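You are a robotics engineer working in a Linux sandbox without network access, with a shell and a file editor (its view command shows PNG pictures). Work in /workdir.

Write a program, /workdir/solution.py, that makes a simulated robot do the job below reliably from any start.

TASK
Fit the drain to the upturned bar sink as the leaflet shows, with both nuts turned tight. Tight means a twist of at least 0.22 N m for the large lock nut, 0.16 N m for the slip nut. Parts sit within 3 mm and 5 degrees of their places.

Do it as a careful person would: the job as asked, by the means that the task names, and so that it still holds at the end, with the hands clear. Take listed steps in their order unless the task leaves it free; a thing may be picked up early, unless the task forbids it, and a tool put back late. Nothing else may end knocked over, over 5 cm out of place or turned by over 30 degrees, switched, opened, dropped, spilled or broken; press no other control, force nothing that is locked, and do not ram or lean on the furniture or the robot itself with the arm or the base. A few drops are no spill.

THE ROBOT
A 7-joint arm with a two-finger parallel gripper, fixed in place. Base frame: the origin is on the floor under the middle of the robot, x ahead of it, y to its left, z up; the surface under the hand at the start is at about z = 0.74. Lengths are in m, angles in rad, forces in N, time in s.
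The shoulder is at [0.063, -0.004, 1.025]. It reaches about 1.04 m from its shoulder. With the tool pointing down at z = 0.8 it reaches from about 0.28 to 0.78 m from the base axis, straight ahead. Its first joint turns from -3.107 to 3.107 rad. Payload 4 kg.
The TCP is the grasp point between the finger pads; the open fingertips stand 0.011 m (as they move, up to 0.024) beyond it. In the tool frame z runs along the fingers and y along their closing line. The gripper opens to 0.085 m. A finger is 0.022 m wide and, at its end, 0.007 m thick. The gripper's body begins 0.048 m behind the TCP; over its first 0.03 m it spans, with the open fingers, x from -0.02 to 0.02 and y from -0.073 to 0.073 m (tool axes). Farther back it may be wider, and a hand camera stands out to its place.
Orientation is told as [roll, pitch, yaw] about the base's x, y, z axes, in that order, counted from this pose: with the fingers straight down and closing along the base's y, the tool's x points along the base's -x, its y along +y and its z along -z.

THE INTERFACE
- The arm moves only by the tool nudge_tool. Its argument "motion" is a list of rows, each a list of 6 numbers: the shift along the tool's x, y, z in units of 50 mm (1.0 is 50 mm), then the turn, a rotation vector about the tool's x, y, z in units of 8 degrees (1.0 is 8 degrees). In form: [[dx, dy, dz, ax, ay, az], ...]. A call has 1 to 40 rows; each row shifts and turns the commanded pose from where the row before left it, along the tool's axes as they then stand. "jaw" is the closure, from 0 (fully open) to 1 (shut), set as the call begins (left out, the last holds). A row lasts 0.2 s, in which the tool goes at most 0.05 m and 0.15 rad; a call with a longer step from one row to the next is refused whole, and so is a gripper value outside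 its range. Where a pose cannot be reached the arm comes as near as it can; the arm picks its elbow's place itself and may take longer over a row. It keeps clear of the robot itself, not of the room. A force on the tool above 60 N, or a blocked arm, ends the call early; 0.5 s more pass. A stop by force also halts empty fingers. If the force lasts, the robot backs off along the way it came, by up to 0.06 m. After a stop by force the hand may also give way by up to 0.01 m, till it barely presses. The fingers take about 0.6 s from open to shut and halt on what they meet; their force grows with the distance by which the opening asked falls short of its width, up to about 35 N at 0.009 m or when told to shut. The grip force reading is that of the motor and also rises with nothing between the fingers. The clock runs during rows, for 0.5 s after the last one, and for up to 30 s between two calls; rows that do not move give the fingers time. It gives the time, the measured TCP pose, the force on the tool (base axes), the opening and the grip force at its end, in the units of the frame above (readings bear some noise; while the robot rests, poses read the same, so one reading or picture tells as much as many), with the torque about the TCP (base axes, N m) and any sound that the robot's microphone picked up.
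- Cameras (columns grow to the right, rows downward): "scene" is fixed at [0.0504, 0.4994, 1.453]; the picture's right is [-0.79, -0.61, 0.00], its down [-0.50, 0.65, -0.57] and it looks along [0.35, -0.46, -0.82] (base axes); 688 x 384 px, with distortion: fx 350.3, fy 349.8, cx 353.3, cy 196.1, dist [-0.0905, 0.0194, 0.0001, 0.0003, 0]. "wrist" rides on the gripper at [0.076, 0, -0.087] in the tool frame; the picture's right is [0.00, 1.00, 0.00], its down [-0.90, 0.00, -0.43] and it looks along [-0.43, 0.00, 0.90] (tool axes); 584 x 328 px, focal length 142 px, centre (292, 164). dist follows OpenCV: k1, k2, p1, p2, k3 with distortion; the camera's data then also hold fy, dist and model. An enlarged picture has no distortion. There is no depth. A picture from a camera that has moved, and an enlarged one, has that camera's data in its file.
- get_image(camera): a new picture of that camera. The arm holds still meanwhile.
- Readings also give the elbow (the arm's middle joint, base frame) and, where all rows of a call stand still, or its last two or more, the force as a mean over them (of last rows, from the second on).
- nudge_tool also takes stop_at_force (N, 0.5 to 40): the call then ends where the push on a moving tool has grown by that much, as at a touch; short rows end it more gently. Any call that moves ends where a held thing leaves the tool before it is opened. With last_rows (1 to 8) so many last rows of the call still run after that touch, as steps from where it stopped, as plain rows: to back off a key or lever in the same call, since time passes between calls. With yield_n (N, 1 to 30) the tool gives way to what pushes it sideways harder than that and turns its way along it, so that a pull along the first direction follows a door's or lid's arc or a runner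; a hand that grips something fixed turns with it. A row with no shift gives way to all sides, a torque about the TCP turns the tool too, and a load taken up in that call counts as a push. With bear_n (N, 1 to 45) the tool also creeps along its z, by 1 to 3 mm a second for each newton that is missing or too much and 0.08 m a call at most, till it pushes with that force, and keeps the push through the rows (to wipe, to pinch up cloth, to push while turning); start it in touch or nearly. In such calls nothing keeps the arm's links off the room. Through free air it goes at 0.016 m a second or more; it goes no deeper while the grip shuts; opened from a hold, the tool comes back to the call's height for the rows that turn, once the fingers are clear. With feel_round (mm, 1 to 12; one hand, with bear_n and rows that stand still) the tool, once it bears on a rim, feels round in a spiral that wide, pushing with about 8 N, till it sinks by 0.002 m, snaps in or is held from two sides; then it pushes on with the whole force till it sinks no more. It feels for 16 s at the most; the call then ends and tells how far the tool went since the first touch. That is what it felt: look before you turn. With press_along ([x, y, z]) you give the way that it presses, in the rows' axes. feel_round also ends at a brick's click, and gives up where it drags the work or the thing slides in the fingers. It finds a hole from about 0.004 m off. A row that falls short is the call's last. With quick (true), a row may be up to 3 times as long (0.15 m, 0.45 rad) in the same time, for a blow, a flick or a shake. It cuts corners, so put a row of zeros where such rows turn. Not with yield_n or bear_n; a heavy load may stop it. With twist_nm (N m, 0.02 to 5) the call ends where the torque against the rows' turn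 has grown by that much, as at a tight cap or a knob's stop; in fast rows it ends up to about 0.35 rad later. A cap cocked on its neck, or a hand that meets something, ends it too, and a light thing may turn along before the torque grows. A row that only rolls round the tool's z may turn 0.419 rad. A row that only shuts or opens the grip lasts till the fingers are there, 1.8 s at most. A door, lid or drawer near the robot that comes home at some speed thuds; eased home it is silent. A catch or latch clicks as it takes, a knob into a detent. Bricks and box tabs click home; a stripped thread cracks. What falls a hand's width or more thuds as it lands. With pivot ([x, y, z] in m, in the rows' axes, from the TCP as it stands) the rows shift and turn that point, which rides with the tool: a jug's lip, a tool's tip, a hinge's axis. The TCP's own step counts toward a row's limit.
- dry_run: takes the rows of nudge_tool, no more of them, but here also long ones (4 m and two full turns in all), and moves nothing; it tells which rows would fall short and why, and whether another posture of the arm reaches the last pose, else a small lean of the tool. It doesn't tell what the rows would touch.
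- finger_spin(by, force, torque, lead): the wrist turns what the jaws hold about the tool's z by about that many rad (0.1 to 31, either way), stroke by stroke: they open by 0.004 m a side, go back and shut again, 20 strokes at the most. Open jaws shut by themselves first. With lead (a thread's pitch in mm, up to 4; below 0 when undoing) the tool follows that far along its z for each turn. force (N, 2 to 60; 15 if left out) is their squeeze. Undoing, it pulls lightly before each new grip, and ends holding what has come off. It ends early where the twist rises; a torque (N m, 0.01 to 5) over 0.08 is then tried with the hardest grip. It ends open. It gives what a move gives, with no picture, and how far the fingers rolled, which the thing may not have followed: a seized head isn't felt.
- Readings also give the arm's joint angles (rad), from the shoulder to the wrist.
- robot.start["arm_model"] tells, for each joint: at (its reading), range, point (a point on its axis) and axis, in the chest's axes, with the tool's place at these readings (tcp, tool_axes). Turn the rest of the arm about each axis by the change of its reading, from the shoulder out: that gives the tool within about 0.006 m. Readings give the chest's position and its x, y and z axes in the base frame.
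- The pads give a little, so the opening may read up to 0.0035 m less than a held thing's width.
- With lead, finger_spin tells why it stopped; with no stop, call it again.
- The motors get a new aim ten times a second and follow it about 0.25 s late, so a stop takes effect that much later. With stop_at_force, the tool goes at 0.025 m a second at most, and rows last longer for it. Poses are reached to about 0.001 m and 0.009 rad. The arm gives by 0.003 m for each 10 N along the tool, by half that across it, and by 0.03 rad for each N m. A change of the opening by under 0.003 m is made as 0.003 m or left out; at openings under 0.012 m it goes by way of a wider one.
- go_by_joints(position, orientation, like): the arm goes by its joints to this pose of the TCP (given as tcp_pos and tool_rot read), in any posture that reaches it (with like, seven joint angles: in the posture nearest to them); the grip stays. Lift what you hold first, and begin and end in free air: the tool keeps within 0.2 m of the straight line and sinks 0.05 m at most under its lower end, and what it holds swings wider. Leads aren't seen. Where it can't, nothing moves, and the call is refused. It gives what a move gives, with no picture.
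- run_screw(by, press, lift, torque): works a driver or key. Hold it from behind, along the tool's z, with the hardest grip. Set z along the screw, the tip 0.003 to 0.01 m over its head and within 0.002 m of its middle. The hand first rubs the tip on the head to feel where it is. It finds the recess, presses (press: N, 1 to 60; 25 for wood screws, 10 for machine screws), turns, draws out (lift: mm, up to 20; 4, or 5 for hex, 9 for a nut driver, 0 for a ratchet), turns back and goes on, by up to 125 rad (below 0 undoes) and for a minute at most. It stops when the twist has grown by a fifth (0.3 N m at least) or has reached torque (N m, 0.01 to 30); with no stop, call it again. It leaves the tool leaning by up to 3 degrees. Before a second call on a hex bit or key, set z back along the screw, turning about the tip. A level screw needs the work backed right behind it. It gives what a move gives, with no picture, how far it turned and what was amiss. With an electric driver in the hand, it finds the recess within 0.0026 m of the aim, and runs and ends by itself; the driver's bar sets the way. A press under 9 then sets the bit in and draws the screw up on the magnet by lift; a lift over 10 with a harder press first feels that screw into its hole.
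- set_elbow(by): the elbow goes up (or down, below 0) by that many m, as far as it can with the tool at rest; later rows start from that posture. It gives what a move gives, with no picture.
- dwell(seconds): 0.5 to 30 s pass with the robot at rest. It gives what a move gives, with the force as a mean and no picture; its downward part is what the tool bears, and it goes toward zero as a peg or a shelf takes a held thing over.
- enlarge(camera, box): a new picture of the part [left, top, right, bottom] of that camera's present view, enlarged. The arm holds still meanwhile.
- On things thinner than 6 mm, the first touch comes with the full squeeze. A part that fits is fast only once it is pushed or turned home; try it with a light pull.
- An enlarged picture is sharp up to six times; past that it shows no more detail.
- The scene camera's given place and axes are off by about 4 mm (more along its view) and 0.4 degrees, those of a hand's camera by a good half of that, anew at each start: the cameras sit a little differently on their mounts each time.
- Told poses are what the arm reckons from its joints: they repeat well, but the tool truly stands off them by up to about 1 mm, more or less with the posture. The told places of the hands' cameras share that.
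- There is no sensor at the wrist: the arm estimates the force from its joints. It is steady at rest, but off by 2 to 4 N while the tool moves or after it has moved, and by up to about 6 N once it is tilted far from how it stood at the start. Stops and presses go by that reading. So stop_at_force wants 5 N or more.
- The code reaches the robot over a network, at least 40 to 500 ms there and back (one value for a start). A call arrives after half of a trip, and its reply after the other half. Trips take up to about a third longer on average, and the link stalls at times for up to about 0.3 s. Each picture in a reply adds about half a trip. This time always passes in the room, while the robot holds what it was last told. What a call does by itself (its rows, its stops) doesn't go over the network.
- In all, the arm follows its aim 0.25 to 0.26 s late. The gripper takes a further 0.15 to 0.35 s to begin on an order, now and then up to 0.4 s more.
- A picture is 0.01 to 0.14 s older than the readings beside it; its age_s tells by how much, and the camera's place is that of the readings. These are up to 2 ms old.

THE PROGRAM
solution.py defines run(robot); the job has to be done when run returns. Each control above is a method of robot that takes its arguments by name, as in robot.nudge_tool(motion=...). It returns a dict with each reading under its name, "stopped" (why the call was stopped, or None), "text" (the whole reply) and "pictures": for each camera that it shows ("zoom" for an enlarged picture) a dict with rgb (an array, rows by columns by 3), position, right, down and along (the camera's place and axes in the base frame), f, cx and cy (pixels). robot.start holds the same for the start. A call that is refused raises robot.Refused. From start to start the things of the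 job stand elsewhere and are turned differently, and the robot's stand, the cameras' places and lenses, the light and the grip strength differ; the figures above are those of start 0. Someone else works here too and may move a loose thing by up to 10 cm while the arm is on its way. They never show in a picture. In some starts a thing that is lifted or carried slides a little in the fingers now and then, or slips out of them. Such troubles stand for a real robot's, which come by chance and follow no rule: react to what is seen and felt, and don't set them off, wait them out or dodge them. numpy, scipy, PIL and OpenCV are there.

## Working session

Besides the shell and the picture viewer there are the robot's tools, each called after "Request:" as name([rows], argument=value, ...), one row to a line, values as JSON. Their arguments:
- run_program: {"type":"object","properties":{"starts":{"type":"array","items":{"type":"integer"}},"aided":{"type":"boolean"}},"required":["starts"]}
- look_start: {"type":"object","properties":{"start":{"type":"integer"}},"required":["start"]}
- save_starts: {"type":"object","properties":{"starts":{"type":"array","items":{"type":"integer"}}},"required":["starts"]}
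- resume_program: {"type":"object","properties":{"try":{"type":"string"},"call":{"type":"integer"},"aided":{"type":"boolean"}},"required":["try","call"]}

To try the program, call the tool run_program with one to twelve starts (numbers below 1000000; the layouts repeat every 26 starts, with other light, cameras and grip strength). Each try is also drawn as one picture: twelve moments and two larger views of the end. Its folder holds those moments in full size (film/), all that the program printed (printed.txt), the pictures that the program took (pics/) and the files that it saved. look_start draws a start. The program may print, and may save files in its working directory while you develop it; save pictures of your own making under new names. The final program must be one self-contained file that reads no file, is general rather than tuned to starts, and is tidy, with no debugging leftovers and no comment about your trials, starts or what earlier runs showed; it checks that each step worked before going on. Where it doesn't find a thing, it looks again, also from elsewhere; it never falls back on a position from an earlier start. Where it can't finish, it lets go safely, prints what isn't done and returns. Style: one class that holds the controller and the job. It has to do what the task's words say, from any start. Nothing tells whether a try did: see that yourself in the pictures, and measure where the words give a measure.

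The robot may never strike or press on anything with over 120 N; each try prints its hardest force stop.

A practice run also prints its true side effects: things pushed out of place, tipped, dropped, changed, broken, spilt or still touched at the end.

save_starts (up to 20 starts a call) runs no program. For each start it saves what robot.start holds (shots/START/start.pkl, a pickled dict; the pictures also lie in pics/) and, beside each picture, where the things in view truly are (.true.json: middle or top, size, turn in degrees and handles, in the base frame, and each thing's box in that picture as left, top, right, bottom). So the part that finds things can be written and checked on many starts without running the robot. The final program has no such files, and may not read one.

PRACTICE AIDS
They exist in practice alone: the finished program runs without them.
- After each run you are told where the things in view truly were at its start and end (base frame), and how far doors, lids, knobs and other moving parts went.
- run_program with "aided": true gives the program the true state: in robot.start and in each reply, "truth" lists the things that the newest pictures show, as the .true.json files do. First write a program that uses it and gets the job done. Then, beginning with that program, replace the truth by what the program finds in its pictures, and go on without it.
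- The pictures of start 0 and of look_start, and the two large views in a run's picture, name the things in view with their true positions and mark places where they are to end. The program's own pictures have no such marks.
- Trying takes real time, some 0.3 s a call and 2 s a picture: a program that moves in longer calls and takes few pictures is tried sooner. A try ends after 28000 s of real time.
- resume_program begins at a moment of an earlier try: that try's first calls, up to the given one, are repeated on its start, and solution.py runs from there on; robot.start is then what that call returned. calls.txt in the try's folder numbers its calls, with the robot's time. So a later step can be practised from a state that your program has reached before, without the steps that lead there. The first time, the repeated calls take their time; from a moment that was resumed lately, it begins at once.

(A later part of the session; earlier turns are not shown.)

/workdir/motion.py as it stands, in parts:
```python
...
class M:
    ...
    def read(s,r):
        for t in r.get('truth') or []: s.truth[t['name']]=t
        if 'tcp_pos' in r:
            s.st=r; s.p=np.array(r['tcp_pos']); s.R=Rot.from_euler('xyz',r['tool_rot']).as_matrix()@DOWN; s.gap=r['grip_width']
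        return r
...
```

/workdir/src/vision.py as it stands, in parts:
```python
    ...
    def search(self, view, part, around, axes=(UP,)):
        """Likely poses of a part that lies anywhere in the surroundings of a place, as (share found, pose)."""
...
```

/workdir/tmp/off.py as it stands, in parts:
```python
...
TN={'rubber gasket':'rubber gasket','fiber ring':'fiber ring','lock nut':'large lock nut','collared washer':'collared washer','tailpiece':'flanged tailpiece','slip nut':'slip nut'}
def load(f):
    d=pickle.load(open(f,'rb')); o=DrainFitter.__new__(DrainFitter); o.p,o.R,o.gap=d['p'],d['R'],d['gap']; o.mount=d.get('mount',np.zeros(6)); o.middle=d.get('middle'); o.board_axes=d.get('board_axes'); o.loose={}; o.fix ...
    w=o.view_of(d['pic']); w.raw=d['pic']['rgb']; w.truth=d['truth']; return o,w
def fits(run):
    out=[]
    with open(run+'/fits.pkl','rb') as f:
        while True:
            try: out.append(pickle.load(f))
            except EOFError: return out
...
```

```bash
cd /workdir; for d in runs/026_start{53,54,60,66,67,77}; do echo "## $d"; grep -E 'TWIST|===== (lock|slip)|swing 1.50 -> -1.50' $d/log.txt | sed 's/  */ /g; s/ off.*\] Mz/ Mz/' | cut -c1-330; done
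```

```text
## runs/026_start53
 99 184 ===== lock nut
140 258 swing 1.50 -> -1.50 at -1.499 z 871.3 Mz 0.14 F [-2.6, 1.7, -1.0] gap 56.7
144 273 swing 1.50 -> -1.50 at -1.497 z 870.3 Mz 0.11 F [-2.6, 0.6, 0.0] gap 57.5
148 288 swing 1.50 -> -1.50 at -1.502 z 869.4 Mz 0.12 F [-2.5, 0.1, 0.4] gap 57.5
152 303 swing 1.50 -> -1.50 at -1.499 z 868.4 Mz 0.05 F [-1.2, -1.4, 1.2] gap 56.1
156 317 swing 1.50 -> -1.50 at -1.495 z 867.5 Mz -0.06 F [-1.8, 0.5, 1.1] gap 57.1
160 332 swing 1.50 -> -1.50 at -1.495 z 866.5 Mz -0.03 F [-1.4, 1.5, 0.5] gap 58.0
164 343 swing 1.50 -> -1.50 at 0.441 z 865.6 Mz -0.30 F [0.5, 1.1, 0.6] gap 56.1
170 349 TWIST True 0.54/18/56.1 0.35/34/56.1 0.29/35/56.5 0.31/34/56.5 0.86/39/56.7 0.85/45/56.7
245 464 ===== slip nut
288 546 swing 1.50 -> -1.50 at -1.488 z 896.9 Mz 0.40 F [-2.0, -1.1, -2.2] gap 46.8
298 556 TWIST False 0.40/0/46.8 0.20/-9/46.8 0.22/-5/46.8 0.41/-3/46.8 0.35/-2/46.8 0.29/-3/46.8 0.36/-1/46.8 0.32/-8/46.8 0.18/-3/46.8 0.18/-1/46.8
302 573 swing 1.50 -> -1.50 at -1.501 z 895.9 Mz 0.08 F [-3.6, 0.0, 1.0] gap 46.4
306 590 swing 1.50 -> -1.50 at -0.925 z 894.9 Mz 0.19 F [-1.4, 1.1, -1.0] gap 47.3
329 612 TWIST False 0.36/0/47.3 0.19/-1/47.3 0.12/1/47.3 0.17/1/47.3 0.14/1/47.3 0.12/0/47.3 0.05/0/47.3 0.19/1/47.3 0.21/-1/47.3 0.16/2/47.3 0.03/1/47.3 -0.01/0/47.3 0.03/2/47.3 0.08/0/47.3 0.22/1/47.3 0.46/2/47.3 0.34/3/47.3 0.40/2/47.3 0.29/1/47.3 0.36/0/47.3 0.41/0/47.3 0.40/-2/47.3 0.38/2/47.3
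333 628 swing 1.50 -> -1.50 at -1.500 z 894.2 Mz 0.33 F [-6.0, 3.4, 4.0] gap 48.1
337 643 swing 1.50 -> -1.50 at -1.163 z 893.2 Mz 0.34 F [-3.0, 2.7, 0.4] gap 47.7
360 666 TWIST False 0.35/6/47.3 0.26/6/47.3 0.24/5/47.3 0.38/1/47.3 0.40/1/47.3 0.33/6/47.3 0.44/6/47.3 0.26/3/47.3 0.35/3/47.3 0.34/4/47.3 0.27/0/47.3 0.29/0/47.3 0.37/1/47.3 0.23/-1/47.3 0.34/2/47.3 0.23/-1/47.3 0.38/3/47.3 0.34/0/47.3 0.41/3/47.3 0.32/1/47.3 0.28/0/47.3 0.30/7/47.3 0.17/6/47.3
364 682 swing 1.50 -> -1.50 at -1.492 z 892.4 Mz 0.25 F [-3.0, 3.4, 0.0] gap 48.1
374 692 TWIST False 0.56/3/48.1 0.52/2/48.1 0.59/1/48.1 0.48/1/48.1 0.62/4/48.1 0.60/4/48.1 0.74/6/48.1 0.69/5/48.1 0.69/9/48.1 0.66/6/48.1
378 703 swing 1.50 -> -1.50 at 1.036 z 891.4 Mz -0.25 F [0.3, -0.8, 0.0] gap 46.4
380 705 TWIST True 0.53/23/46.4 0.66/29/46.8
## runs/026_start54
 91 204 ===== lock nut
132 294 swing 1.50 -> -1.50 at -1.499 z 871.1 Mz 0.16 F [-0.3, -0.6, 3.8] gap 56.8
136 310 swing 1.50 -> -1.50 at -1.496 z 870.2 Mz -0.11 F [0.8, -0.5, 0.7] gap 58.0
140 327 swing 1.50 -> -1.50 at -1.501 z 869.2 Mz 0.07 F [0.8, 0.1, -0.3] gap 57.6
144 344 swing 1.50 -> -1.50 at -1.503 z 868.2 Mz 0.00 F [-0.7, 1.1, 1.1] gap 56.0
148 361 swing 1.50 -> -1.50 at -1.498 z 867.3 Mz 0.08 F [0.8, -1.0, -1.0] gap 57.2
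152 378 swing 1.50 -> -1.50 at -1.499 z 866.3 Mz 0.00 F [-0.1, 0.3, 0.3] gap 58.0
156 390 swing 1.50 -> -1.50 at 0.429 z 865.4 Mz -0.32 F [0.9, 0.7, 1.5] gap 56.0
160 395 TWIST True -0.17/19/56.0 0.44/24/56.0 0.67/33/56.0 0.74/30/56.4
247 564 ===== slip nut
290 664 swing 1.50 -> -1.50 at -1.502 z 896.5 Mz -0.17 F [-2.3, 1.8, 1.0] gap 47.2
294 681 swing 1.50 -> -1.50 at -1.498 z 895.5 Mz -0.06 F [-0.1, 1.4, 1.1] gap 46.4
298 697 swing 1.50 -> -1.50 at -1.498 z 894.6 Mz -0.14 F [-2.8, 2.6, -1.8] gap 47.6
302 713 swing 1.50 -> -1.50 at -1.504 z 893.6 Mz -0.04 F [-4.6, 2.1, -1.4] gap 48.0
306 730 swing 1.50 -> -1.50 at -1.497 z 892.7 Mz 0.02 F [-3.7, -0.2, 2.1] gap 46.4
310 746 swing 1.50 -> -1.50 at -1.504 z 891.7 Mz -0.16 F [-1.3, 1.7, 2.5] gap 46.7
314 764 swing 1.50 -> -1.50 at -1.490 z 890.8 Mz 0.21 F [-0.5, 0.3, -1.3] gap 48.0
318 780 swing 1.50 -> -1.50 at -1.486 z 889.8 Mz 0.33 F [-1.3, 0.3, 0.3] gap 48.0
322 793 swing 1.50 -> -1.50 at 0.699 z 888.9 Mz -0.20 F [0.0, 0.8, 1.3] gap 47.6
341 819 TWIST True 0.43/21/47.6 0.45/17/47.6 0.33/20/47.6 0.41/18/47.6 0.57/15/48.0 0.56/17/48.0 0.46/18/48.0 0.26/11/47.6 0.09/14/47.6 0.20/14/47.6 0.27/13/47.6 -0.05/10/47.2 -0.00/6/47.2 0.07/8/46.7 0.36/12/46.7 0.29/15/46.4 0.39/14/46.4 0.49/20/46.4 0.46/27/46.7
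## runs/026_start60
188 368 ===== lock nut
229 444 swing 1.50 -> -1.50 at -1.500 z 871.6 Mz -0.05 F [-4.3, 2.8, 0.2] gap 56.0
233 458 swing 1.50 -> -1.50 at 0.233 z 870.7 Mz -0.02 F [-1.4, 1.1, -0.2] gap 57.7
256 481 TWIST False 0.02/7/57.7 -0.12/4/57.7 -0.13/0/57.7 -0.13/2/57.7 0.08/0/57.7 -0.07/0/57.7 0.04/4/57.7 -0.14/6/57.7 -0.07/6/57.7 -0.07/4/57.7 -0.02/4/57.7 0.02/4/57.7 -0.06/5/57.7 -0.06/0/57.7 0.04/5/57.7 0.09/0/57.7 0.07/2/57.7 0.03/4/57.7 -0.03/6/57.7 0.01/3/57.7 -0.02/4/57.7 0.03/3/57.7 0.14/4/57.7
260 495 swing 1.50 -> -1.50 at -1.502 z 870.3 Mz -0.02 F [0.4, 2.0, -0.8] gap 57.7
264 510 swing 1.50 -> -1.50 at -1.496 z 869.3 Mz -0.08 F [-2.1, 2.6, 0.0] gap 56.0
268 526 swing 1.50 -> -1.50 at -1.495 z 868.3 Mz -0.08 F [0.7, 2.0, 0.1] gap 57.7
272 546 swing 1.50 -> -1.50 at -1.500 z 867.4 Mz -0.16 F [0.2, 0.0, -0.8] gap 58.1
276 560 swing 1.50 -> -1.50 at -0.753 z 866.4 Mz -0.74 F [-1.1, 0.9, 0.0] gap 56.0
279 563 TWIST True 0.00/22/56.0 0.46/29/56.0 0.75/39/56.3
366 707 ===== slip nut
409 792 swing 1.50 -> -1.50 at -1.503 z 896.7 Mz 0.00 F [-4.7, 6.1, -0.7] gap 46.9
413 808 swing 1.50 -> -1.50 at -1.500 z 895.7 Mz 0.07 F [-4.8, 5.4, -0.5] gap 47.3
417 825 swing 1.50 -> -1.50 at -1.501 z 894.8 Mz 0.08 F [-4.8, 5.6, -1.6] gap 47.9
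421 840 swing 1.50 -> -1.50 at -1.500 z 893.8 Mz 0.07 F [-2.2, 3.3, -0.7] gap 47.6
425 856 swing 1.50 -> -1.50 at -1.498 z 892.9 Mz -0.04 F [-2.3, 4.3, -0.3] gap 46.5
429 873 swing 1.50 -> -1.50 at -1.499 z 891.9 Mz 0.17 F [-6.7, 7.6, 0.4] gap 47.3
433 889 swing 1.50 -> -1.50 at -1.347 z 891.0 Mz -0.31 F [0.2, 1.7, -0.5] gap 47.6
449 905 TWIST False 0.29/18/47.6 0.26/17/47.6 0.46/19/47.6 0.42/18/47.9 0.45/16/47.9 0.44/16/47.9 0.50/21/47.9 0.39/15/47.6 0.26/11/47.6 0.22/13/47.6 0.28/9/47.6 0.28/11/47.3 0.06/8/47.3 0.14/11/46.9 0.33/11/46.5 0.59/16/46.5
453 915 swing 1.50 -> -1.50 at 1.385 z 890.0 Mz 0.03 F [0.0, -0.6, -1.8] gap 46.5
455 917 TWIST True 0.59/20/46.5 0.52/22/46.9
## runs/026_start66
 90 170 ===== lock nut
131 243 swing 1.50 -> -1.50 at -1.500 z 871.2 Mz -0.14 F [0.1, -2.3, 1.0] gap 57.5
135 258 swing 1.50 -> -1.50 at -1.502 z 870.2 Mz -0.13 F [-0.9, -0.5, 0.6] gap 56.0
139 273 swing 1.50 -> -1.50 at -1.503 z 869.3 Mz -0.08 F [0.1, -0.5, 3.0] gap 57.5
143 291 swing 1.50 -> -1.50 at -1.498 z 868.3 Mz -0.05 F [0.1, -0.7, 1.1] gap 58.0
147 306 swing 1.50 -> -1.50 at -1.497 z 867.3 Mz -0.08 F [-0.5, -1.3, 1.7] gap 57.3
151 323 swing 1.50 -> -1.50 at -1.497 z 866.4 Mz -0.09 F [-1.9, 0.2, 0.5] gap 56.0
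155 333 swing 1.50 -> -1.50 at 0.638 z 865.4 Mz -0.36 F [-0.1, -0.6, 1.3] gap 57.5
174 354 TWIST True 0.03/15/57.5 0.20/10/57.5 0.28/10/57.5 0.34/18/58.0 0.20/12/58.0 0.15/16/58.0 0.05/9/58.0 0.16/12/58.0 0.15/7/57.5 -0.04/12/57.5 -0.05/5/57.5 -0.18/2/57.3 0.14/1/56.8 -0.22/7/56.8 -0.05/0/56.5 0.22/8/56.0 0.29/21/56.0 0.50/19/56.0 0.48/24/56.0
249 466 ===== slip nut
295 559 swing 1.50 -> -1.50 at -1.502 z 896.3 Mz 0.12 F [-1.4, -4.2, 0.3] gap 46.5
299 574 swing 1.50 -> -1.50 at -1.499 z 895.3 Mz 0.05 F [0.1, -4.6, 0.8] gap 47.5
303 591 swing 1.50 -> -1.50 at -1.502 z 894.4 Mz -0.04 F [0.4, -3.7, 0.0] gap 48.0
307 606 swing 1.50 -> -1.50 at -1.502 z 893.4 Mz 0.10 F [-1.4, -5.4, 0.6] gap 47.3
311 623 swing 1.50 -> -1.50 at -1.504 z 892.5 Mz 0.02 F [0.4, -4.6, 1.4] gap 46.7
315 639 swing 1.50 -> -1.50 at -0.909 z 891.5 Mz -0.07 F [0.0, -2.7, 0.5] gap 47.5
338 661 TWIST False 0.01/9/47.5 0.17/3/47.5 0.08/8/47.5 -0.02/6/47.5 0.12/9/47.5 -0.02/2/47.5 0.07/5/47.5 0.00/9/47.5 0.04/8/47.5 -0.03/5/47.5 0.01/7/47.5 0.17/6/47.5 0.08/8/47.5 0.16/6/47.5 0.06/9/47.5 0.02/7/47.5 0.06/9/47.5 -0.04/8/47.5 -0.04/10/47.5 -0.03/3/47.5 0.10/5/47.5 0.25/7/47.5 0.08/5/47.5
342 672 swing 1.50 -> -1.50 at 0.573 z 890.7 Mz -0.30 F [0.7, -1.3, 0.6] gap 46.5
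365 694 TWIST False 0.24/13/46.5 0.20/13/46.5 0.33/21/46.5 0.02/13/46.5 0.26/18/46.5 0.26/18/46.5 0.37/22/46.7 0.38/19/46.7 0.34/22/47.3 0.40/23/47.3 0.30/20/47.5 0.38/24/47.5 0.41/23/47.5 0.44/23/48.0 0.70/17/48.0 0.15/19/48.0 0.38/15/48.0 0.29/16/48.0 -0.09/9/47.5 0.13/14/47.5 0.12/16/47.5 -0.02/11/47.3 0.04/9/47.3
369 700 swing 1.50 -> -1.50 at 1.493 z 890.5 Mz -0.02 F [1.1, -2.1, 1.2] gap 46.5
372 703 TWIST True 0.61/13/46.5 0.66/20/46.7 0.68/21/46.7
## runs/026_start67
 91 186 ===== lock nut
132 269 swing 1.50 -> -1.50 at -1.510 z 870.7 Mz 0.21 F [-1.8, -1.3, 2.2] gap 56.0
136 286 swing 1.50 -> -1.50 at -1.501 z 869.7 Mz 0.22 F [-2.3, 0.8, 1.1] gap 57.7
140 301 swing 1.50 -> -1.50 at -1.504 z 868.8 Mz 0.23 F [-3.2, 0.2, 1.2] gap 58.0
144 321 swing 1.50 -> -1.50 at -1.507 z 867.8 Mz 0.33 F [0.4, -1.1, 1.3] gap 57.1
148 337 swing 1.50 -> -1.50 at -1.503 z 866.9 Mz 0.17 F [0.0, -0.8, 1.8] gap 56.3
152 353 swing 1.50 -> -1.50 at -1.501 z 865.9 Mz 0.14 F [1.6, 0.3, 0.7] gap 57.7
156 365 swing 1.50 -> -1.50 at 0.260 z 865.0 Mz 0.31 F [-0.9, 1.0, 1.4] gap 56.3
158 367 TWIST True 0.89/19/56.3 0.99/21/56.8
233 495 ===== slip nut
276 588 swing 1.50 -> -1.50 at -1.499 z 895.7 Mz 0.29 F [-5.0, -1.0, 0.0] gap 46.7
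280 599 swing 1.50 -> -1.50 at 0.904 z 894.8 Mz 0.42 F [1.6, 1.1, -0.8] gap 46.7
303 626 TWIST False 0.39/1/46.7 0.46/1/46.7 0.36/0/46.7 0.37/5/46.7 0.20/-1/46.7 0.15/-1/46.7 0.12/2/46.7 0.15/-2/46.7 0.15/1/46.7 0.20/0/46.7 0.10/4/46.7 -0.06/3/46.7 0.08/2/46.7 0.06/-2/46.7 0.17/2/46.7 0.22/-3/46.7 0.16/0/46.7 0.31/-1/46.7 0.20/-3/46.7 0.12/0/46.7 0.06/-1/46.7 0.01/2/46.7 0.10/1/46.7
307 639 swing 1.50 -> -1.50 at -0.805 z 894.6 Mz 0.18 F [-0.6, -1.7, 0.2] gap 46.7
330 666 TWIST False 0.34/2/46.7 0.24/0/46.7 0.31/0/46.7 0.29/2/46.7 0.18/-1/46.7 0.18/1/46.7 0.16/0/46.7 0.17/0/46.7 0.20/0/46.7 0.21/0/46.7 0.02/2/46.7 0.11/-1/46.7 0.06/-2/46.7 0.12/0/46.7 0.04/0/46.7 0.10/4/46.7 0.17/1/46.7 0.22/1/46.7 0.06/1/46.7 0.10/4/46.7 0.05/5/46.7 -0.01/4/46.7 -0.01/-1/46.7
334 681 swing 1.50 -> -1.50 at -1.496 z 893.9 Mz 0.42 F [-3.2, 0.2, -0.5] gap 47.6
338 699 swing 1.50 -> -1.50 at -1.248 z 892.9 Mz 0.24 F [-2.0, -0.4, 0.9] gap 47.6
358 722 TWIST False 0.41/4/47.6 0.44/2/47.6 0.43/4/47.6 0.23/6/47.6 0.44/6/47.6 0.37/-2/47.6 0.31/7/47.6 0.34/6/47.6 0.35/4/47.6 0.36/6/47.6 0.29/0/47.6 0.46/2/47.6 0.54/2/47.6 0.42/3/47.6 0.33/0/47.6 0.26/3/47.6 0.25/2/47.6 0.33/0/47.6 0.24/4/47.6 0.33/7/47.6
362 739 swing 1.50 -> -1.50 at -1.446 z 892.0 Mz 0.48 F [-2.8, 0.4, 0.7] gap 48.1
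374 753 TWIST False 0.37/-1/48.1 0.49/-2/48.1 0.36/0/48.1 0.58/-3/48.1 0.54/1/48.1 0.47/1/48.1 0.46/1/48.1 0.40/-2/48.1 0.57/3/48.1 0.60/2/48.1 0.46/1/48.1 0.49/0/48.1
378 769 swing 1.50 -> -1.50 at -0.777 z 891.1 Mz 0.15 F [-1.9, -1.2, -0.6] gap 47.6
380 771 TWIST True 0.74/18/47.6 0.60/19/47.6
## runs/026_start77
100 194 ===== lock nut
141 268 swing 1.50 -> -1.50 at -1.502 z 871.6 Mz 0.28 F [1.6, 1.1, 2.3] gap 55.9
145 284 swing 1.50 -> -1.50 at -1.501 z 870.6 Mz 0.31 F [-2.0, 3.9, 0.0] gap 57.3
149 301 swing 1.50 -> -1.50 at -1.501 z 869.7 Mz 0.27 F [-0.1, 3.2, 0.2] gap 58.0
153 316 swing 1.50 -> -1.50 at -1.502 z 868.7 Mz 0.29 F [0.5, 4.8, -0.3] gap 57.3
157 331 swing 1.50 -> -1.50 at -1.502 z 867.8 Mz 0.13 F [0.2, 4.1, -0.4] gap 55.9
161 346 swing 1.50 -> -1.50 at -1.501 z 866.8 Mz 0.24 F [-1.2, 0.6, 0.1] gap 57.5
165 357 swing 1.50 -> -1.50 at 0.521 z 865.9 Mz 0.13 F [0.7, -0.1, -1.3] gap 57.5
176 369 TWIST True 0.39/12/57.5 0.39/7/57.3 0.22/7/56.8 -0.08/8/56.8 0.00/4/56.4 0.50/10/55.9 0.64/11/55.9 0.68/15/55.9 0.81/15/55.9 0.76/19/55.9 0.88/21/55.9
251 485 ===== slip nut
294 569 swing 1.50 -> -1.50 at -1.499 z 896.2 Mz 0.11 F [-4.2, 0.9, -1.2] gap 48.1
298 586 swing 1.50 -> -1.50 at -1.498 z 895.2 Mz 0.24 F [-5.1, 0.1, 0.6] gap 47.6
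302 602 swing 1.50 -> -1.50 at -1.504 z 894.3 Mz 0.30 F [-6.3, 0.9, 1.6] gap 46.5
306 617 swing 1.50 -> -1.50 at -1.502 z 893.3 Mz 0.07 F [-3.8, 0.3, 0.3] gap 47.1
310 632 swing 1.50 -> -1.50 at -1.502 z 892.4 Mz 0.04 F [-3.2, 2.7, 0.9] gap 48.1
314 649 swing 1.50 -> -1.50 at -1.499 z 891.4 Mz 0.19 F [-5.2, -1.2, -0.9] gap 47.6
318 659 swing 1.50 -> -1.50 at 1.082 z 890.5 Mz 0.24 F [-0.3, 1.9, -1.5] gap 46.5
338 680 TWIST True 0.44/1/46.5 0.29/8/46.5 0.14/7/46.5 0.27/8/46.5 0.24/8/46.5 0.37/11/46.5 0.39/8/46.5 0.44/8/46.5 0.31/12/46.5 0.33/13/46.5 0.46/8/46.5 0.58/9/46.5 0.52/14/46.5 0.50/9/46.5 0.49/9/46.5 0.64/8/46.5 0.48/12/46.5 0.53/16/46.5 0.83/24/46.5 0.89/23/46.7
```

```bash
cd /workdir; cat > tmp/t.py <<'EOF'
import glob,re,numpy as np
un=[];ld=[]
for d in sorted(glob.glob('runs/02[46]_*')):
    L=open(d+'/log.txt').read().split('\n')
    for i,l in enumerate(L):
        if 'TWIST' in l:
            v=np.array([list(map(float,x.split('/'))) for x in l.split()[4:]]); ok='True' in l
            z=float(re.search(r'z (\d+\.\d)',L[i-1] if 'swing' in L[i-1] else L[i-2]).group(1))
            nut='lock' if z<880 else 'slip'
            m=(v[:,0]+v[:,1]/30)/2; m2=np.minimum(m[1:],m[:-1]).max() if len(m)>1 else 0
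            l2=np.minimum(v[1:,1],v[:-1,1]).max(); t2=np.minimum(v[1:,0],v[:-1,0]).max()
            print(d[5:],nut,z,ok,len(v),'gapvar %.1f'%np.ptp(v[:,2]),'tw2 %.2f lag2 %.0f comb %.2f'%(t2,l2,m2),'| after', L[i+1].split()[-1],'last',v[-1,0])
EOF
python3 tmp/t.py | sort -k4,4 -k2,2 -s
```

```text
026_start60 lock 870.7 False 23 gapvar 0.0 tw2 0.07 lag2 6 comb 0.08 | after 0.08 last 0.14
024_start43 slip 893.4 False 23 gapvar 0.0 tw2 0.28 lag2 0 comb 0.15 | after 0.08 last 0.3
026_start53 slip 896.9 False 10 gapvar 0.0 tw2 0.35 lag2 -3 comb 0.14 | after 0.15 last 0.18
026_start53 slip 894.9 False 23 gapvar 0.0 tw2 0.40 lag2 2 comb 0.22 | after 0.37 last 0.38
026_start53 slip 893.2 False 23 gapvar 0.0 tw2 0.38 lag2 6 comb 0.27 | after 0.10 last 0.17
026_start53 slip 892.4 False 10 gapvar 0.0 tw2 0.69 lag2 6 comb 0.43 | after 0.05 last 0.66
026_start60 slip 891.0 False 16 gapvar 1.4 tw2 0.44 lag2 18 comb 0.51 | after 0.14 last 0.59
026_start63 slip 894.6 False 23 gapvar 0.0 tw2 0.19 lag2 8 comb 0.17 | after -0.03 last 0.0
026_start63 slip 893.1 False 23 gapvar 0.0 tw2 0.28 lag2 8 comb 0.24 | after 0.10 last 0.06
026_start63 slip 891.6 False 23 gapvar 0.4 tw2 0.24 lag2 7 comb 0.17 | after 0.04 last 0.08
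026_start66 slip 891.5 False 23 gapvar 0.0 tw2 0.10 lag2 8 comb 0.18 | after -0.06 last 0.08
026_start66 slip 890.7 False 23 gapvar 1.5 tw2 0.44 lag2 23 comb 0.60 | after -0.21 last 0.04
026_start67 slip 894.8 False 23 gapvar 0.0 tw2 0.39 lag2 3 comb 0.21 | after 0.09 last 0.1
026_start67 slip 894.6 False 23 gapvar 0.0 tw2 0.29 lag2 4 comb 0.15 | after 0.02 last -0.01
026_start67 slip 892.9 False 20 gapvar 0.0 tw2 0.46 lag2 6 comb 0.27 | after 0.35 last 0.33
026_start67 slip 892.0 False 12 gapvar 0.0 tw2 0.57 lag2 2 comb 0.33 | after 0.47 last 0.49
024_start26 lock 865.4 True 2 gapvar 0.5 tw2 0.48 lag2 14 comb 0.47 | after -0.09 last 0.63
024_start40 lock 865.3 True 14 gapvar 2.0 tw2 0.51 lag2 24 comb 0.66 | after 0.07 last 0.56
024_start43 lock 865.3 True 16 gapvar 2.0 tw2 0.50 lag2 27 comb 0.72 | after -0.03 last 0.83
026_start53 lock 865.6 True 6 gapvar 0.6 tw2 0.85 lag2 39 comb 1.08 | after 0.18 last 0.85
026_start54 lock 865.4 True 4 gapvar 0.4 tw2 0.67 lag2 30 comb 0.87 | after 0.01 last 0.74
026_start56 lock 865.7 True 2 gapvar 0.0 tw2 0.45 lag2 21 comb 0.61 | after 0.00 last 0.45
026_start60 lock 866.4 True 3 gapvar 0.3 tw2 0.46 lag2 29 comb 0.71 | after 0.09 last 0.75
026_start61 lock 865.5 True 4 gapvar 0.0 tw2 0.46 lag2 30 comb 0.73 | after -0.07 last 0.56
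026_start62 lock 865.4 True 4 gapvar 0.0 tw2 0.45 lag2 21 comb 0.58 | after -0.17 last 0.45
026_start63 lock 865.3 True 5 gapvar 0.4 tw2 0.98 lag2 29 comb 1.00 | after 0.10 last 1.04
026_start66 lock 865.4 True 19 gapvar 2.0 tw2 0.48 lag2 19 comb 0.57 | after -0.18 last 0.48
026_start67 lock 865.0 True 2 gapvar 0.5 tw2 0.89 lag2 19 comb 0.76 | after 0.32 last 0.99
026_start68 lock 866.1 True 3 gapvar 0.0 tw2 0.48 lag2 23 comb 0.71 | after 0.02 last 0.48
026_start71 lock 865.2 True 6 gapvar 0.5 tw2 0.70 lag2 24 comb 0.77 | after -0.07 last 0.7
026_start77 lock 865.9 True 11 gapvar 1.6 tw2 0.76 lag2 19 comb 0.70 | after 0.32 last 0.88
024_start26 slip 890.1 True 2 gapvar 0.4 tw2 0.64 lag2 23 comb 0.70 | after 0.19 last 0.77
024_start43 slip 891.2 True 2 gapvar 0.4 tw2 0.66 lag2 20 comb 0.66 | after 0.12 last 0.96
026_start53 slip 891.4 True 2 gapvar 0.4 tw2 0.53 lag2 23 comb 0.65 | after 0.10 last 0.66
026_start54 slip 888.9 True 19 gapvar 1.6 tw2 0.56 lag2 20 comb 0.58 | after -0.14 last 0.46
026_start56 slip 890.7 True 3 gapvar 0.0 tw2 0.45 lag2 26 comb 0.67 | after -0.01 last 0.45
026_start60 slip 890.0 True 2 gapvar 0.4 tw2 0.52 lag2 20 comb 0.63 | after -0.18 last 0.52
026_start61 slip 890.4 True 14 gapvar 1.5 tw2 0.48 lag2 27 comb 0.69 | after -0.07 last 0.79
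026_start62 slip 890.7 True 5 gapvar 0.6 tw2 0.46 lag2 26 comb 0.66 | after -0.21 last 0.46
026_start63 slip 890.2 True 2 gapvar 0.3 tw2 0.84 lag2 21 comb 0.77 | after 0.03 last 0.85
026_start66 slip 890.5 True 3 gapvar 0.2 tw2 0.66 lag2 20 comb 0.66 | after 0.13 last 0.68
026_start67 slip 891.1 True 2 gapvar 0.0 tw2 0.60 lag2 18 comb 0.62 | after 0.10 last 0.6
026_start68 slip 891.3 True 2 gapvar 0.0 tw2 0.79 lag2 21 comb 0.74 | after 0.20 last 0.81
026_start71 slip 890.3 True 4 gapvar 0.8 tw2 0.50 lag2 31 comb 0.77 | after -0.29 last 0.53
026_start77 slip 890.5 True 20 gapvar 0.2 tw2 0.83 lag2 23 comb 0.81 | after 0.28 last 0.89
```

```bash
cd /workdir; awk '/===== slip/{on=1} on' runs/026_start71/log.txt | cut -c1-260 | head -24; echo; awk '/===== lock/{on=1} on' runs/026_start62/log.txt | grep -v 'swing\|jaws\|steer' | cut -c1-330 | head -120
```

```text
321   681 ===== slip nut
325   689   jaws 85 -> 85.3 Mz -0.25
327   692 survey {'slip ': [521.0, -337.0, 747.0]}
327   692 PUT BACK the hand cannot get at the slip nut {'rubbe': [0.605, -0.051, 0.856], 'fiber': [0.605, -0.051, 0.859], 'colla': [0.605, -0.051, 0.892], 'flang': [0.605, -0.051, 0.93], 'large': [0.605, -0.05, 0.866], 'slip ': [0.52, -0.336, 0.761], 'uptur': 
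331   700   jaws 85 -> 85.3 Mz -0.35
333   703 survey {'slip ': [520.0, -336.0, 761.0]}
333   703 grip slip nut [520.0, -336.1, 778.8] open 62 swing 0.0 lean 0
334   706   jaws 62 -> 62.5 Mz -0.13
337   711   loc slip nut OK  0.83 [519.4, -336.3, 761.4] d [-0.7, -0.2, -0.1] slant 0.1
337   711 grip slip nut [519.3, -336.3, 778.6] open 62 swing 0.0 lean 0
342   719   steer err [-0.21, -0.39, 0.49] F [1.0, 1.6, 0.6]
343   719   loc slip nut OK  0.86 [519.4, -336.5, 761.6] d [0.1, -0.2, 0.3] slant 0.2
344   721   jaws 39 -> 47.3 Mz -0.07
346   722   loc slip nut OK  0.87 [519.3, -336.7, 780.7] d [-0.4, -0.0, -0.4] slant 0.2
346   722   held [-0.3, 0.2, 18.1] [-0.0, 0.2] gap 47.3 moved 0.6
349   732   loc slip nut OK  0.84 [558.5, -10.7, 995.1] d [0.3, 0.1, 0.1] slant 0.3
349   732   held [0.0, 0.1, 18.0] [-0.1, 0.2] gap 46.7 moved 0.3
351   734   loc tailpiece OK  0.78 [604.6, -50.2, 929.8] d [-0.0, 0.3, -0.5] slant 0.4
353   736   loc slip nut OK  0.85 [603.8, -50.7, 986.5] d [-0.5, 0.2, 0.1] slant 0.2
353   736   held [-0.5, -0.0, 17.9] [-0.1, 0.2] gap 46.7 moved 0.6
357   742   steer err [0.53, -0.38, -0.25] F [0.8, 0.6, -1.0]
359   754   feel False off [-0.38, -0.46, 0.26] F [1.0, 0.6, -1.2]
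360   755   jaws 62 -> 61.5 Mz -0.03
363   758   loc slip nut OK  0.76 [604.4, -50.3, 896.1] d [0.0, -0.0, 3.1] slant 0.2

131   239 ===== lock nut
137   250 survey {'lock ': [570.0, 17.0, 760.0]}
141   260   loc lock nut OK  0.88 [569.1, 16.7, 759.7] d [-0.4, 0.1, -0.3] slant 0.1
147   268   loc lock nut OK  0.88 [569.7, 16.6, 760.2] d [0.5, -0.1, 0.5] slant 0.2
150   270   loc lock nut OK  0.87 [569.8, 17.4, 780.0] d [0.0, 0.7, -0.3] slant 0.1
150   270   held [0.7, -0.6, 15.9] [-0.2, -0.1] gap 58.0 moved 0.7
151   273   STOP stopped in row 8: the held thing left the tool; the commanded pose is now the measured one [0.5687, 0.0173, 0.9122] [-0.2, 1.0, -1.0] [-0.03, 0.25, -0.18] 0.0481
151   273 PUT BACK stopped in row 8: the held thing left the tool; the commanded pose is now the measured one {'rubbe': [0.645, 0.2, 0.856], 'fiber': [0.646, 0.199, 0.859], 'colla': [0.552, 0.472, 0.761], 'flang': [0.555, 0.415, 0.791], 'large': [0.569, 0.019, 0.76], 'slip ': [0.712, 0.413, 0.761], 'leafl': [0.368, 0.212, 0.873]
159   285   loc lock nut BAD 0.38 [646.9, 199.3, 860.0] d [1.4, -0.2, -8.7] slant 3.4
159   285   loc lock nut BAD 0.29 [649.2, 200.0, 870.5] d [3.7, 0.5, -5.2] slant 2.8
161   288   loc lock nut BAD 0.41 [645.9, 200.4, 860.9] d [0.4, 0.9, -7.8] slant 3.9
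161   288   loc lock nut BAD 0.29 [645.6, 201.5, 870.0] d [0.1, 2.0, -5.7] slant 8.1
165   296 survey {'lock ': [570.0, 19.0, 760.0]}
169   308   loc lock nut OK  0.89 [569.6, 18.2, 759.9] d [-0.1, -0.7, -0.1] slant 0.2
175   315   loc lock nut OK  0.89 [569.8, 18.3, 760.1] d [0.2, 0.0, 0.3] slant 0.3
178   318   loc lock nut OK  0.92 [570.1, 18.1, 780.7] d [0.3, -0.1, -0.1] slant 0.2
178   318   held [0.0, -0.2, 15.2] [0.0, -0.2] gap 57.6 moved 0.3
181   325   loc lock nut OK  0.88 [586.6, 217.1, 916.6] d [0.3, 0.4, 0.1] slant 0.1
181   325   held [0.4, -0.5, 15.0] [0.0, -0.3] gap 57.6 moved 0.5
183   327   loc drain OK  0.80 [646.2, 199.0, 872.4] d [0.7, -0.5, 0.0] slant 0.0
185   329   loc lock nut OK  0.87 [646.3, 198.6, 908.4] d [-0.1, 0.1, 0.2] slant 0.1
185   329   held [0.4, -0.7, 14.8] [0.1, -0.1] gap 57.6 moved 0.3
190   336   feel False off [-0.14, -0.15, 5.09] F [-2.8, -0.9, 6.4]
194   341   loc lock nut OK  0.81 [646.0, 198.7, 871.2] d [0.6, -0.8, 2.5] slant 0.1
198   351   feel False off [-0.12, -0.02, 0.02] F [-1.6, 1.0, 0.2]
224   448   STOP stopped in row 11: the torque grew by the amount asked; the commanded pose is now the measured one [0.646, 0.1985, 0.8814] [-0.3, 0.3, -1.6] [0.12, -0.09, -0.49] 0.058
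228   452   TWIST True -0.00/19/58.0 -0.11/23/58.0 0.46/21/58.0 0.45/30/58.0
233   459   loc lock nut OK  0.78 [645.5, 199.6, 865.2] d [0.1, 0.1, -3.5] slant 0.2
233   459 ===== collared washer
239   471 survey {'slip ': [713.0, 413.0, 762.0], 'colla': [553.0, 472.0, 761.0], 'tailp': [556.0, 415.0, 792.0]}
243   480   loc collared washer OK  0.85 [552.9, 471.9, 760.6] d [-0.3, -0.1, -0.4] slant 0.2
249   488   loc collared washer OK  0.91 [552.9, 472.1, 761.0] d [-0.0, 0.1, 0.3] slant 0.1
252   491   loc collared washer OK  0.89 [552.4, 472.6, 781.4] d [-0.3, 0.1, 0.1] slant 0.5
252   491   held [0.2, -0.3, 18.4] [0.1, 0.4] gap 36.7 moved 0.4
255   499   loc collared washer OK  0.82 [586.4, 216.4, 917.8] d [-0.5, 0.0, -0.4] slant 0.4
255   499   held [-0.3, -0.5, 18.8] [0.2, 0.2] gap 36.7 moved 0.7
257   501   loc drain OK  0.80 [645.9, 200.3, 872.3] d [0.4, 0.8, -0.1] slant 0.0
259   503   loc collared washer OK  0.83 [645.9, 200.2, 910.6] d [-0.0, 0.2, 0.4] slant 0.2
259   503   held [-0.3, -0.7, 18.5] [0.0, 0.3] gap 36.7 moved 0.4
264   508   feel False off [0.19, 0.44, 0.58] F [-1.0, -0.2, 0.3]
268   512   loc collared washer OK  0.84 [645.9, 199.9, 892.0] d [0.4, 0.4, -0.0] slant 0.1
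268   512 ===== tailpiece
274   524 survey {'slip ': [713.0, 413.0, 762.0], 'tailp': [556.0, 415.0, 792.0]}
278   531   loc tailpiece OK  0.80 [556.3, 415.0, 791.5] d [0.3, -0.0, -0.0] slant 0.0
284   541   loc tailpiece OK  0.68 [556.1, 415.2, 791.6] d [-0.2, 0.2, 0.1] slant 0.1
287   544   loc tailpiece OK  0.66 [555.6, 414.9, 811.6] d [-0.2, 0.3, -0.3] slant 0.1
287   544   held [-0.1, -0.4, 25.6] [0.0, -0.3] gap 31.7 moved 0.5
290   551   loc tailpiece OK  0.61 [586.6, 216.5, 956.5] d [-0.2, -0.3, 0.0] slant 0.1
290   551   held [-0.3, -0.2, 25.6] [-0.1, -0.4] gap 31.7 moved 0.3
292   552   loc collared washer OK  0.82 [646.0, 199.5, 891.9] d [0.1, -0.4, -0.1] slant 0.0
294   554   loc tailpiece OK  0.62 [646.0, 199.3, 948.1] d [-0.2, 0.3, 0.0] slant 0.2
294   554   held [-0.4, -0.6, 25.6] [-0.0, -0.4] gap 31.7 moved 0.4
299   561   feel False off [-0.22, -0.2, 1.14] F [-1.5, -1.1, 1.0]
303   564   loc tailpiece OK  0.80 [646.5, 199.0, 930.3] d [1.0, -0.5, -0.2] slant 0.1
303   564 ===== slip nut
309   576 survey {'slip ': [713.0, 413.0, 762.0]}
313   583   loc slip nut BAD 0.07 [724.6, 402.5, 767.0] d [11.4, -10.3, 5.5] slant 4.2
313   583 PUT BACK the slip nut is no longer where it was {'rubbe': [0.645, 0.201, 0.856], 'fiber': [0.646, 0.2, 0.859], 'colla': [0.645, 0.2, 0.892], 'flang': [0.646, 0.199, 0.93], 'large': [0.645, 0.2, 0.866], 'slip ': [0.753, 0.361, 0.762], 'leafl': [0.368, 0.212, 0.873], 'uptur': [0.645, 0.2, 0.822], 'sink ': [0.645, 0.2, 0.
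321   598 survey {'slip ': [755.0, 359.0, 762.0]}
325   607   loc slip nut OK  0.69 [755.8, 359.6, 762.1] d [0.7, 0.3, 0.6] slant 6.7
331   618   loc slip nut OK  0.81 [755.0, 359.3, 761.6] d [-0.8, -0.3, -0.5] slant 0.1
334   621   loc slip nut OK  0.76 [755.2, 359.3, 782.2] d [0.1, 0.3, 0.0] slant 0.2
334   621   held [-0.9, -0.2, 17.7] [11.3, 2.0] gap 47.5 moved 0.3
335   623   STOP stopped in row 7: the held thing left the tool; the commanded pose is now the measured one [0.7426, 0.3536, 0.8838] [-0.2, 1.1, -0.9] [0.02, 0.12, -0.16] 0.0383
335   623 PUT BACK stopped in row 7: the held thing left the tool; the commanded pose is now the measured one {'rubbe': [0.645, 0.201, 0.856], 'fiber': [0.646, 0.2, 0.859], 'colla': [0.645, 0.2, 0.892], 'flang': [0.646, 0.199, 0.93], 'large': [0.645, 0.2, 0.866], 'slip ': [0.752, 0.361, 0.761], 'leafl': [0.368, 0.212, 0.873], 'u
343   637   loc slip nut BAD 0.42 [648.5, 200.6, 887.7] d [3.1, 1.1, -5.3] slant 1.9
343   637   loc slip nut BAD 0.38 [648.5, 201.2, 894.8] d [3.1, 1.7, -5.2] slant 1.5
345   640   loc slip nut OK  0.48 [646.7, 201.9, 885.8] d [1.3, 2.4, -7.2] slant 0.2
345   640   NO TINT slip nut
345   640   loc slip nut BAD 0.38 [646.0, 201.4, 889.5] d [0.6, 1.9, -10.5] slant 4.7
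349   646 survey {'slip ': [753.0, 360.0, 762.0]}
353   654   loc slip nut OK  0.69 [753.5, 360.4, 761.9] d [0.2, 0.3, 0.4] slant 6.7
359   665   loc slip nut OK  0.84 [752.9, 360.4, 761.6] d [-0.5, -0.0, -0.3] slant 0.1
362   668   loc slip nut OK  0.78 [752.7, 360.2, 781.5] d [-0.3, 0.4, -0.0] slant 0.4
362   668   held [-0.8, -0.5, 17.3] [10.9, 1.9] gap 46.8 moved 0.5
363   671   STOP stopped in row 7: the held thing left the tool; the commanded pose is now the measured one [0.7425, 0.3551, 0.8766] [-0.6, 0.5, -1.1] [-0.01, 0.06, -0.08] 0.0389
363   671 PUT BACK stopped in row 7: the held thing left the tool; the commanded pose is now the measured one {'rubbe': [0.645, 0.201, 0.856], 'fiber': [0.646, 0.2, 0.859], 'colla': [0.645, 0.2, 0.892], 'flang': [0.646, 0.199, 0.93], 'large': [0.645, 0.2, 0.866], 'slip ': [0.749, 0.36, 0.761], 'leafl': [0.368, 0.212, 0.873], 'up
371   685   loc slip nut BAD 0.44 [648.3, 200.7, 886.4] d [2.8, 1.2, -6.6] slant 1.7
371   685   loc slip nut BAD 0.34 [648.4, 201.4, 894.0] d [2.9, 1.9, -6.0] slant 0.8
373   688   loc slip nut OK  0.46 [646.5, 202.0, 886.2] d [1.1, 2.5, -6.8] slant 0.6
373   688   NO TINT slip nut
373   688   loc slip nut BAD 0.34 [648.4, 201.3, 898.4] d [3.0, 1.8, -1.6] slant 3.4
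377   694 survey {'slip ': [750.0, 360.0, 762.0]}
381   702   loc slip nut OK  0.68 [749.8, 359.5, 762.2] d [-0.0, -0.0, 0.7] slant 6.1
387   711   loc slip nut OK  0.77 [749.4, 359.0, 761.9] d [-0.5, -0.4, -0.4] slant 0.5
390   713   loc slip nut OK  0.74 [750.5, 359.8, 782.1] d [0.3, 0.3, -0.4] slant 0.4
390   713   held [-0.3, -0.4, 21.8] [21.8, -5.8] gap 48.1 moved 0.6
393   721   loc slip nut OK  0.69 [587.2, 216.3, 995.3] d [0.5, 0.2, 0.4] slant 0.2
393   721   held [0.4, -0.4, 21.6] [21.7, -5.8] gap 48.1 moved 0.7
395   723   loc tailpiece OK  0.81 [646.2, 198.8, 930.3] d [-0.3, -0.2, 0.0] slant 0.1
397   725   loc slip nut OK  0.72 [646.1, 198.5, 986.7] d [-0.1, -0.5, -0.3] slant 0.1
397   725   held [0.0, 0.0, 21.8] [21.8, -5.7] gap 48.1 moved 0.6
403   740   feel False off [0.04, 0.0, 0.57] F [-0.2, 0.9, 0.2]
407   745   loc slip nut OK  0.73 [645.8, 199.7, 896.4] d [0.3, 0.2, 3.4] slant 0.4
412   758   feel False off [-0.11, -0.27, 0.32] F [0.6, -0.4, 0.1]
438   853   STOP stopped in row 11: the torque grew by the amount asked; the commanded pose is now the measured one [0.6416, 0.1924, 0.9004] [2.5, 1.8, 0.0] [0.15, 0.54, -0.4] 0.0475
443   858   TWIST True 0.01/15/47.5 -0.06/14/47.5 0.21/26/47.5 0.48/30/47.5 0.46/26/48.1
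448   865   loc slip nut OK  0.70 [645.6, 199.7, 890.2] d [0.2, 0.2, -2.8] slant 0.2
448   865 PUT BACK None {'rubbe': [0.645, 0.201, 0.856], 'fiber': [0.645, 0.2, 0.859], 'colla': [0.645, 0.2, 0.892], 'flang': [0.645, 0.2, 0.93], 'large': [0.645, 0.2, 0.866], 'slip ': [0.645, 0.2, 0.89], 'leafl': [0.368, 0.212, 0.873], 'uptur': [0.645, 0.2, 0.822], 'sink ': [0.645, 0.2, 0.752], 'scrap': [0.65, 0.645, 0.753]}
```

```bash
cd /workdir; cat > tmp/t.py <<'EOF'
from off import *
from collections import defaultdict
S=defaultdict(list)
for run in sorted(glob.glob('runs/02[46]_*')):
    for f in fits(run):
        t=pickle.load(open('%s/v_%03d.pkl'%(run,f['n']),'rb'))['truth']
        if f['part']=='drain': S['drain',True].append(f['share']); continue
        if TN[f['part']] not in t: continue
        good=np.linalg.norm(np.array(t[TN[f['part']]]['centre'])-f['pose'][0])<0.004
        S[f['part'],good].append(f['share'])
for k in sorted(S): v=np.sort(S[k]); print(k,len(v),np.round(v[:8] if k[1] else v[::-1][:8],2))
EOF
python3 tmp/t.py
```

```text
('collared washer', np.False_) 3 [0.2  0.15 0.12]
('collared washer', np.True_) 98 [0.76 0.76 0.77 0.77 0.78 0.78 0.78 0.78]
('drain', True) 140 [0.68 0.68 0.69 0.69 0.7  0.7  0.7  0.7 ]
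('fiber ring', np.True_) 92 [0.69 0.69 0.7  0.71 0.71 0.72 0.72 0.72]
('lock nut', np.False_) 6 [0.41 0.38 0.29 0.29 0.15 0.15]
('lock nut', np.True_) 108 [0.64 0.67 0.68 0.69 0.69 0.7  0.7  0.72]
('rubber gasket', np.False_) 13 [0.57 0.45 0.42 0.31 0.3  0.3  0.3  0.3 ]
('rubber gasket', np.True_) 122 [0.44 0.45 0.45 0.48 0.5  0.5  0.5  0.51]
('slip nut', np.False_) 9 [0.48 0.46 0.44 0.42 0.38 0.38 0.34 0.34]
('slip nut', np.True_) 104 [0.59 0.6  0.64 0.64 0.66 0.66 0.66 0.67]
('tailpiece', np.True_) 98 [0.58 0.58 0.58 0.58 0.59 0.59 0.6  0.6 ]
```

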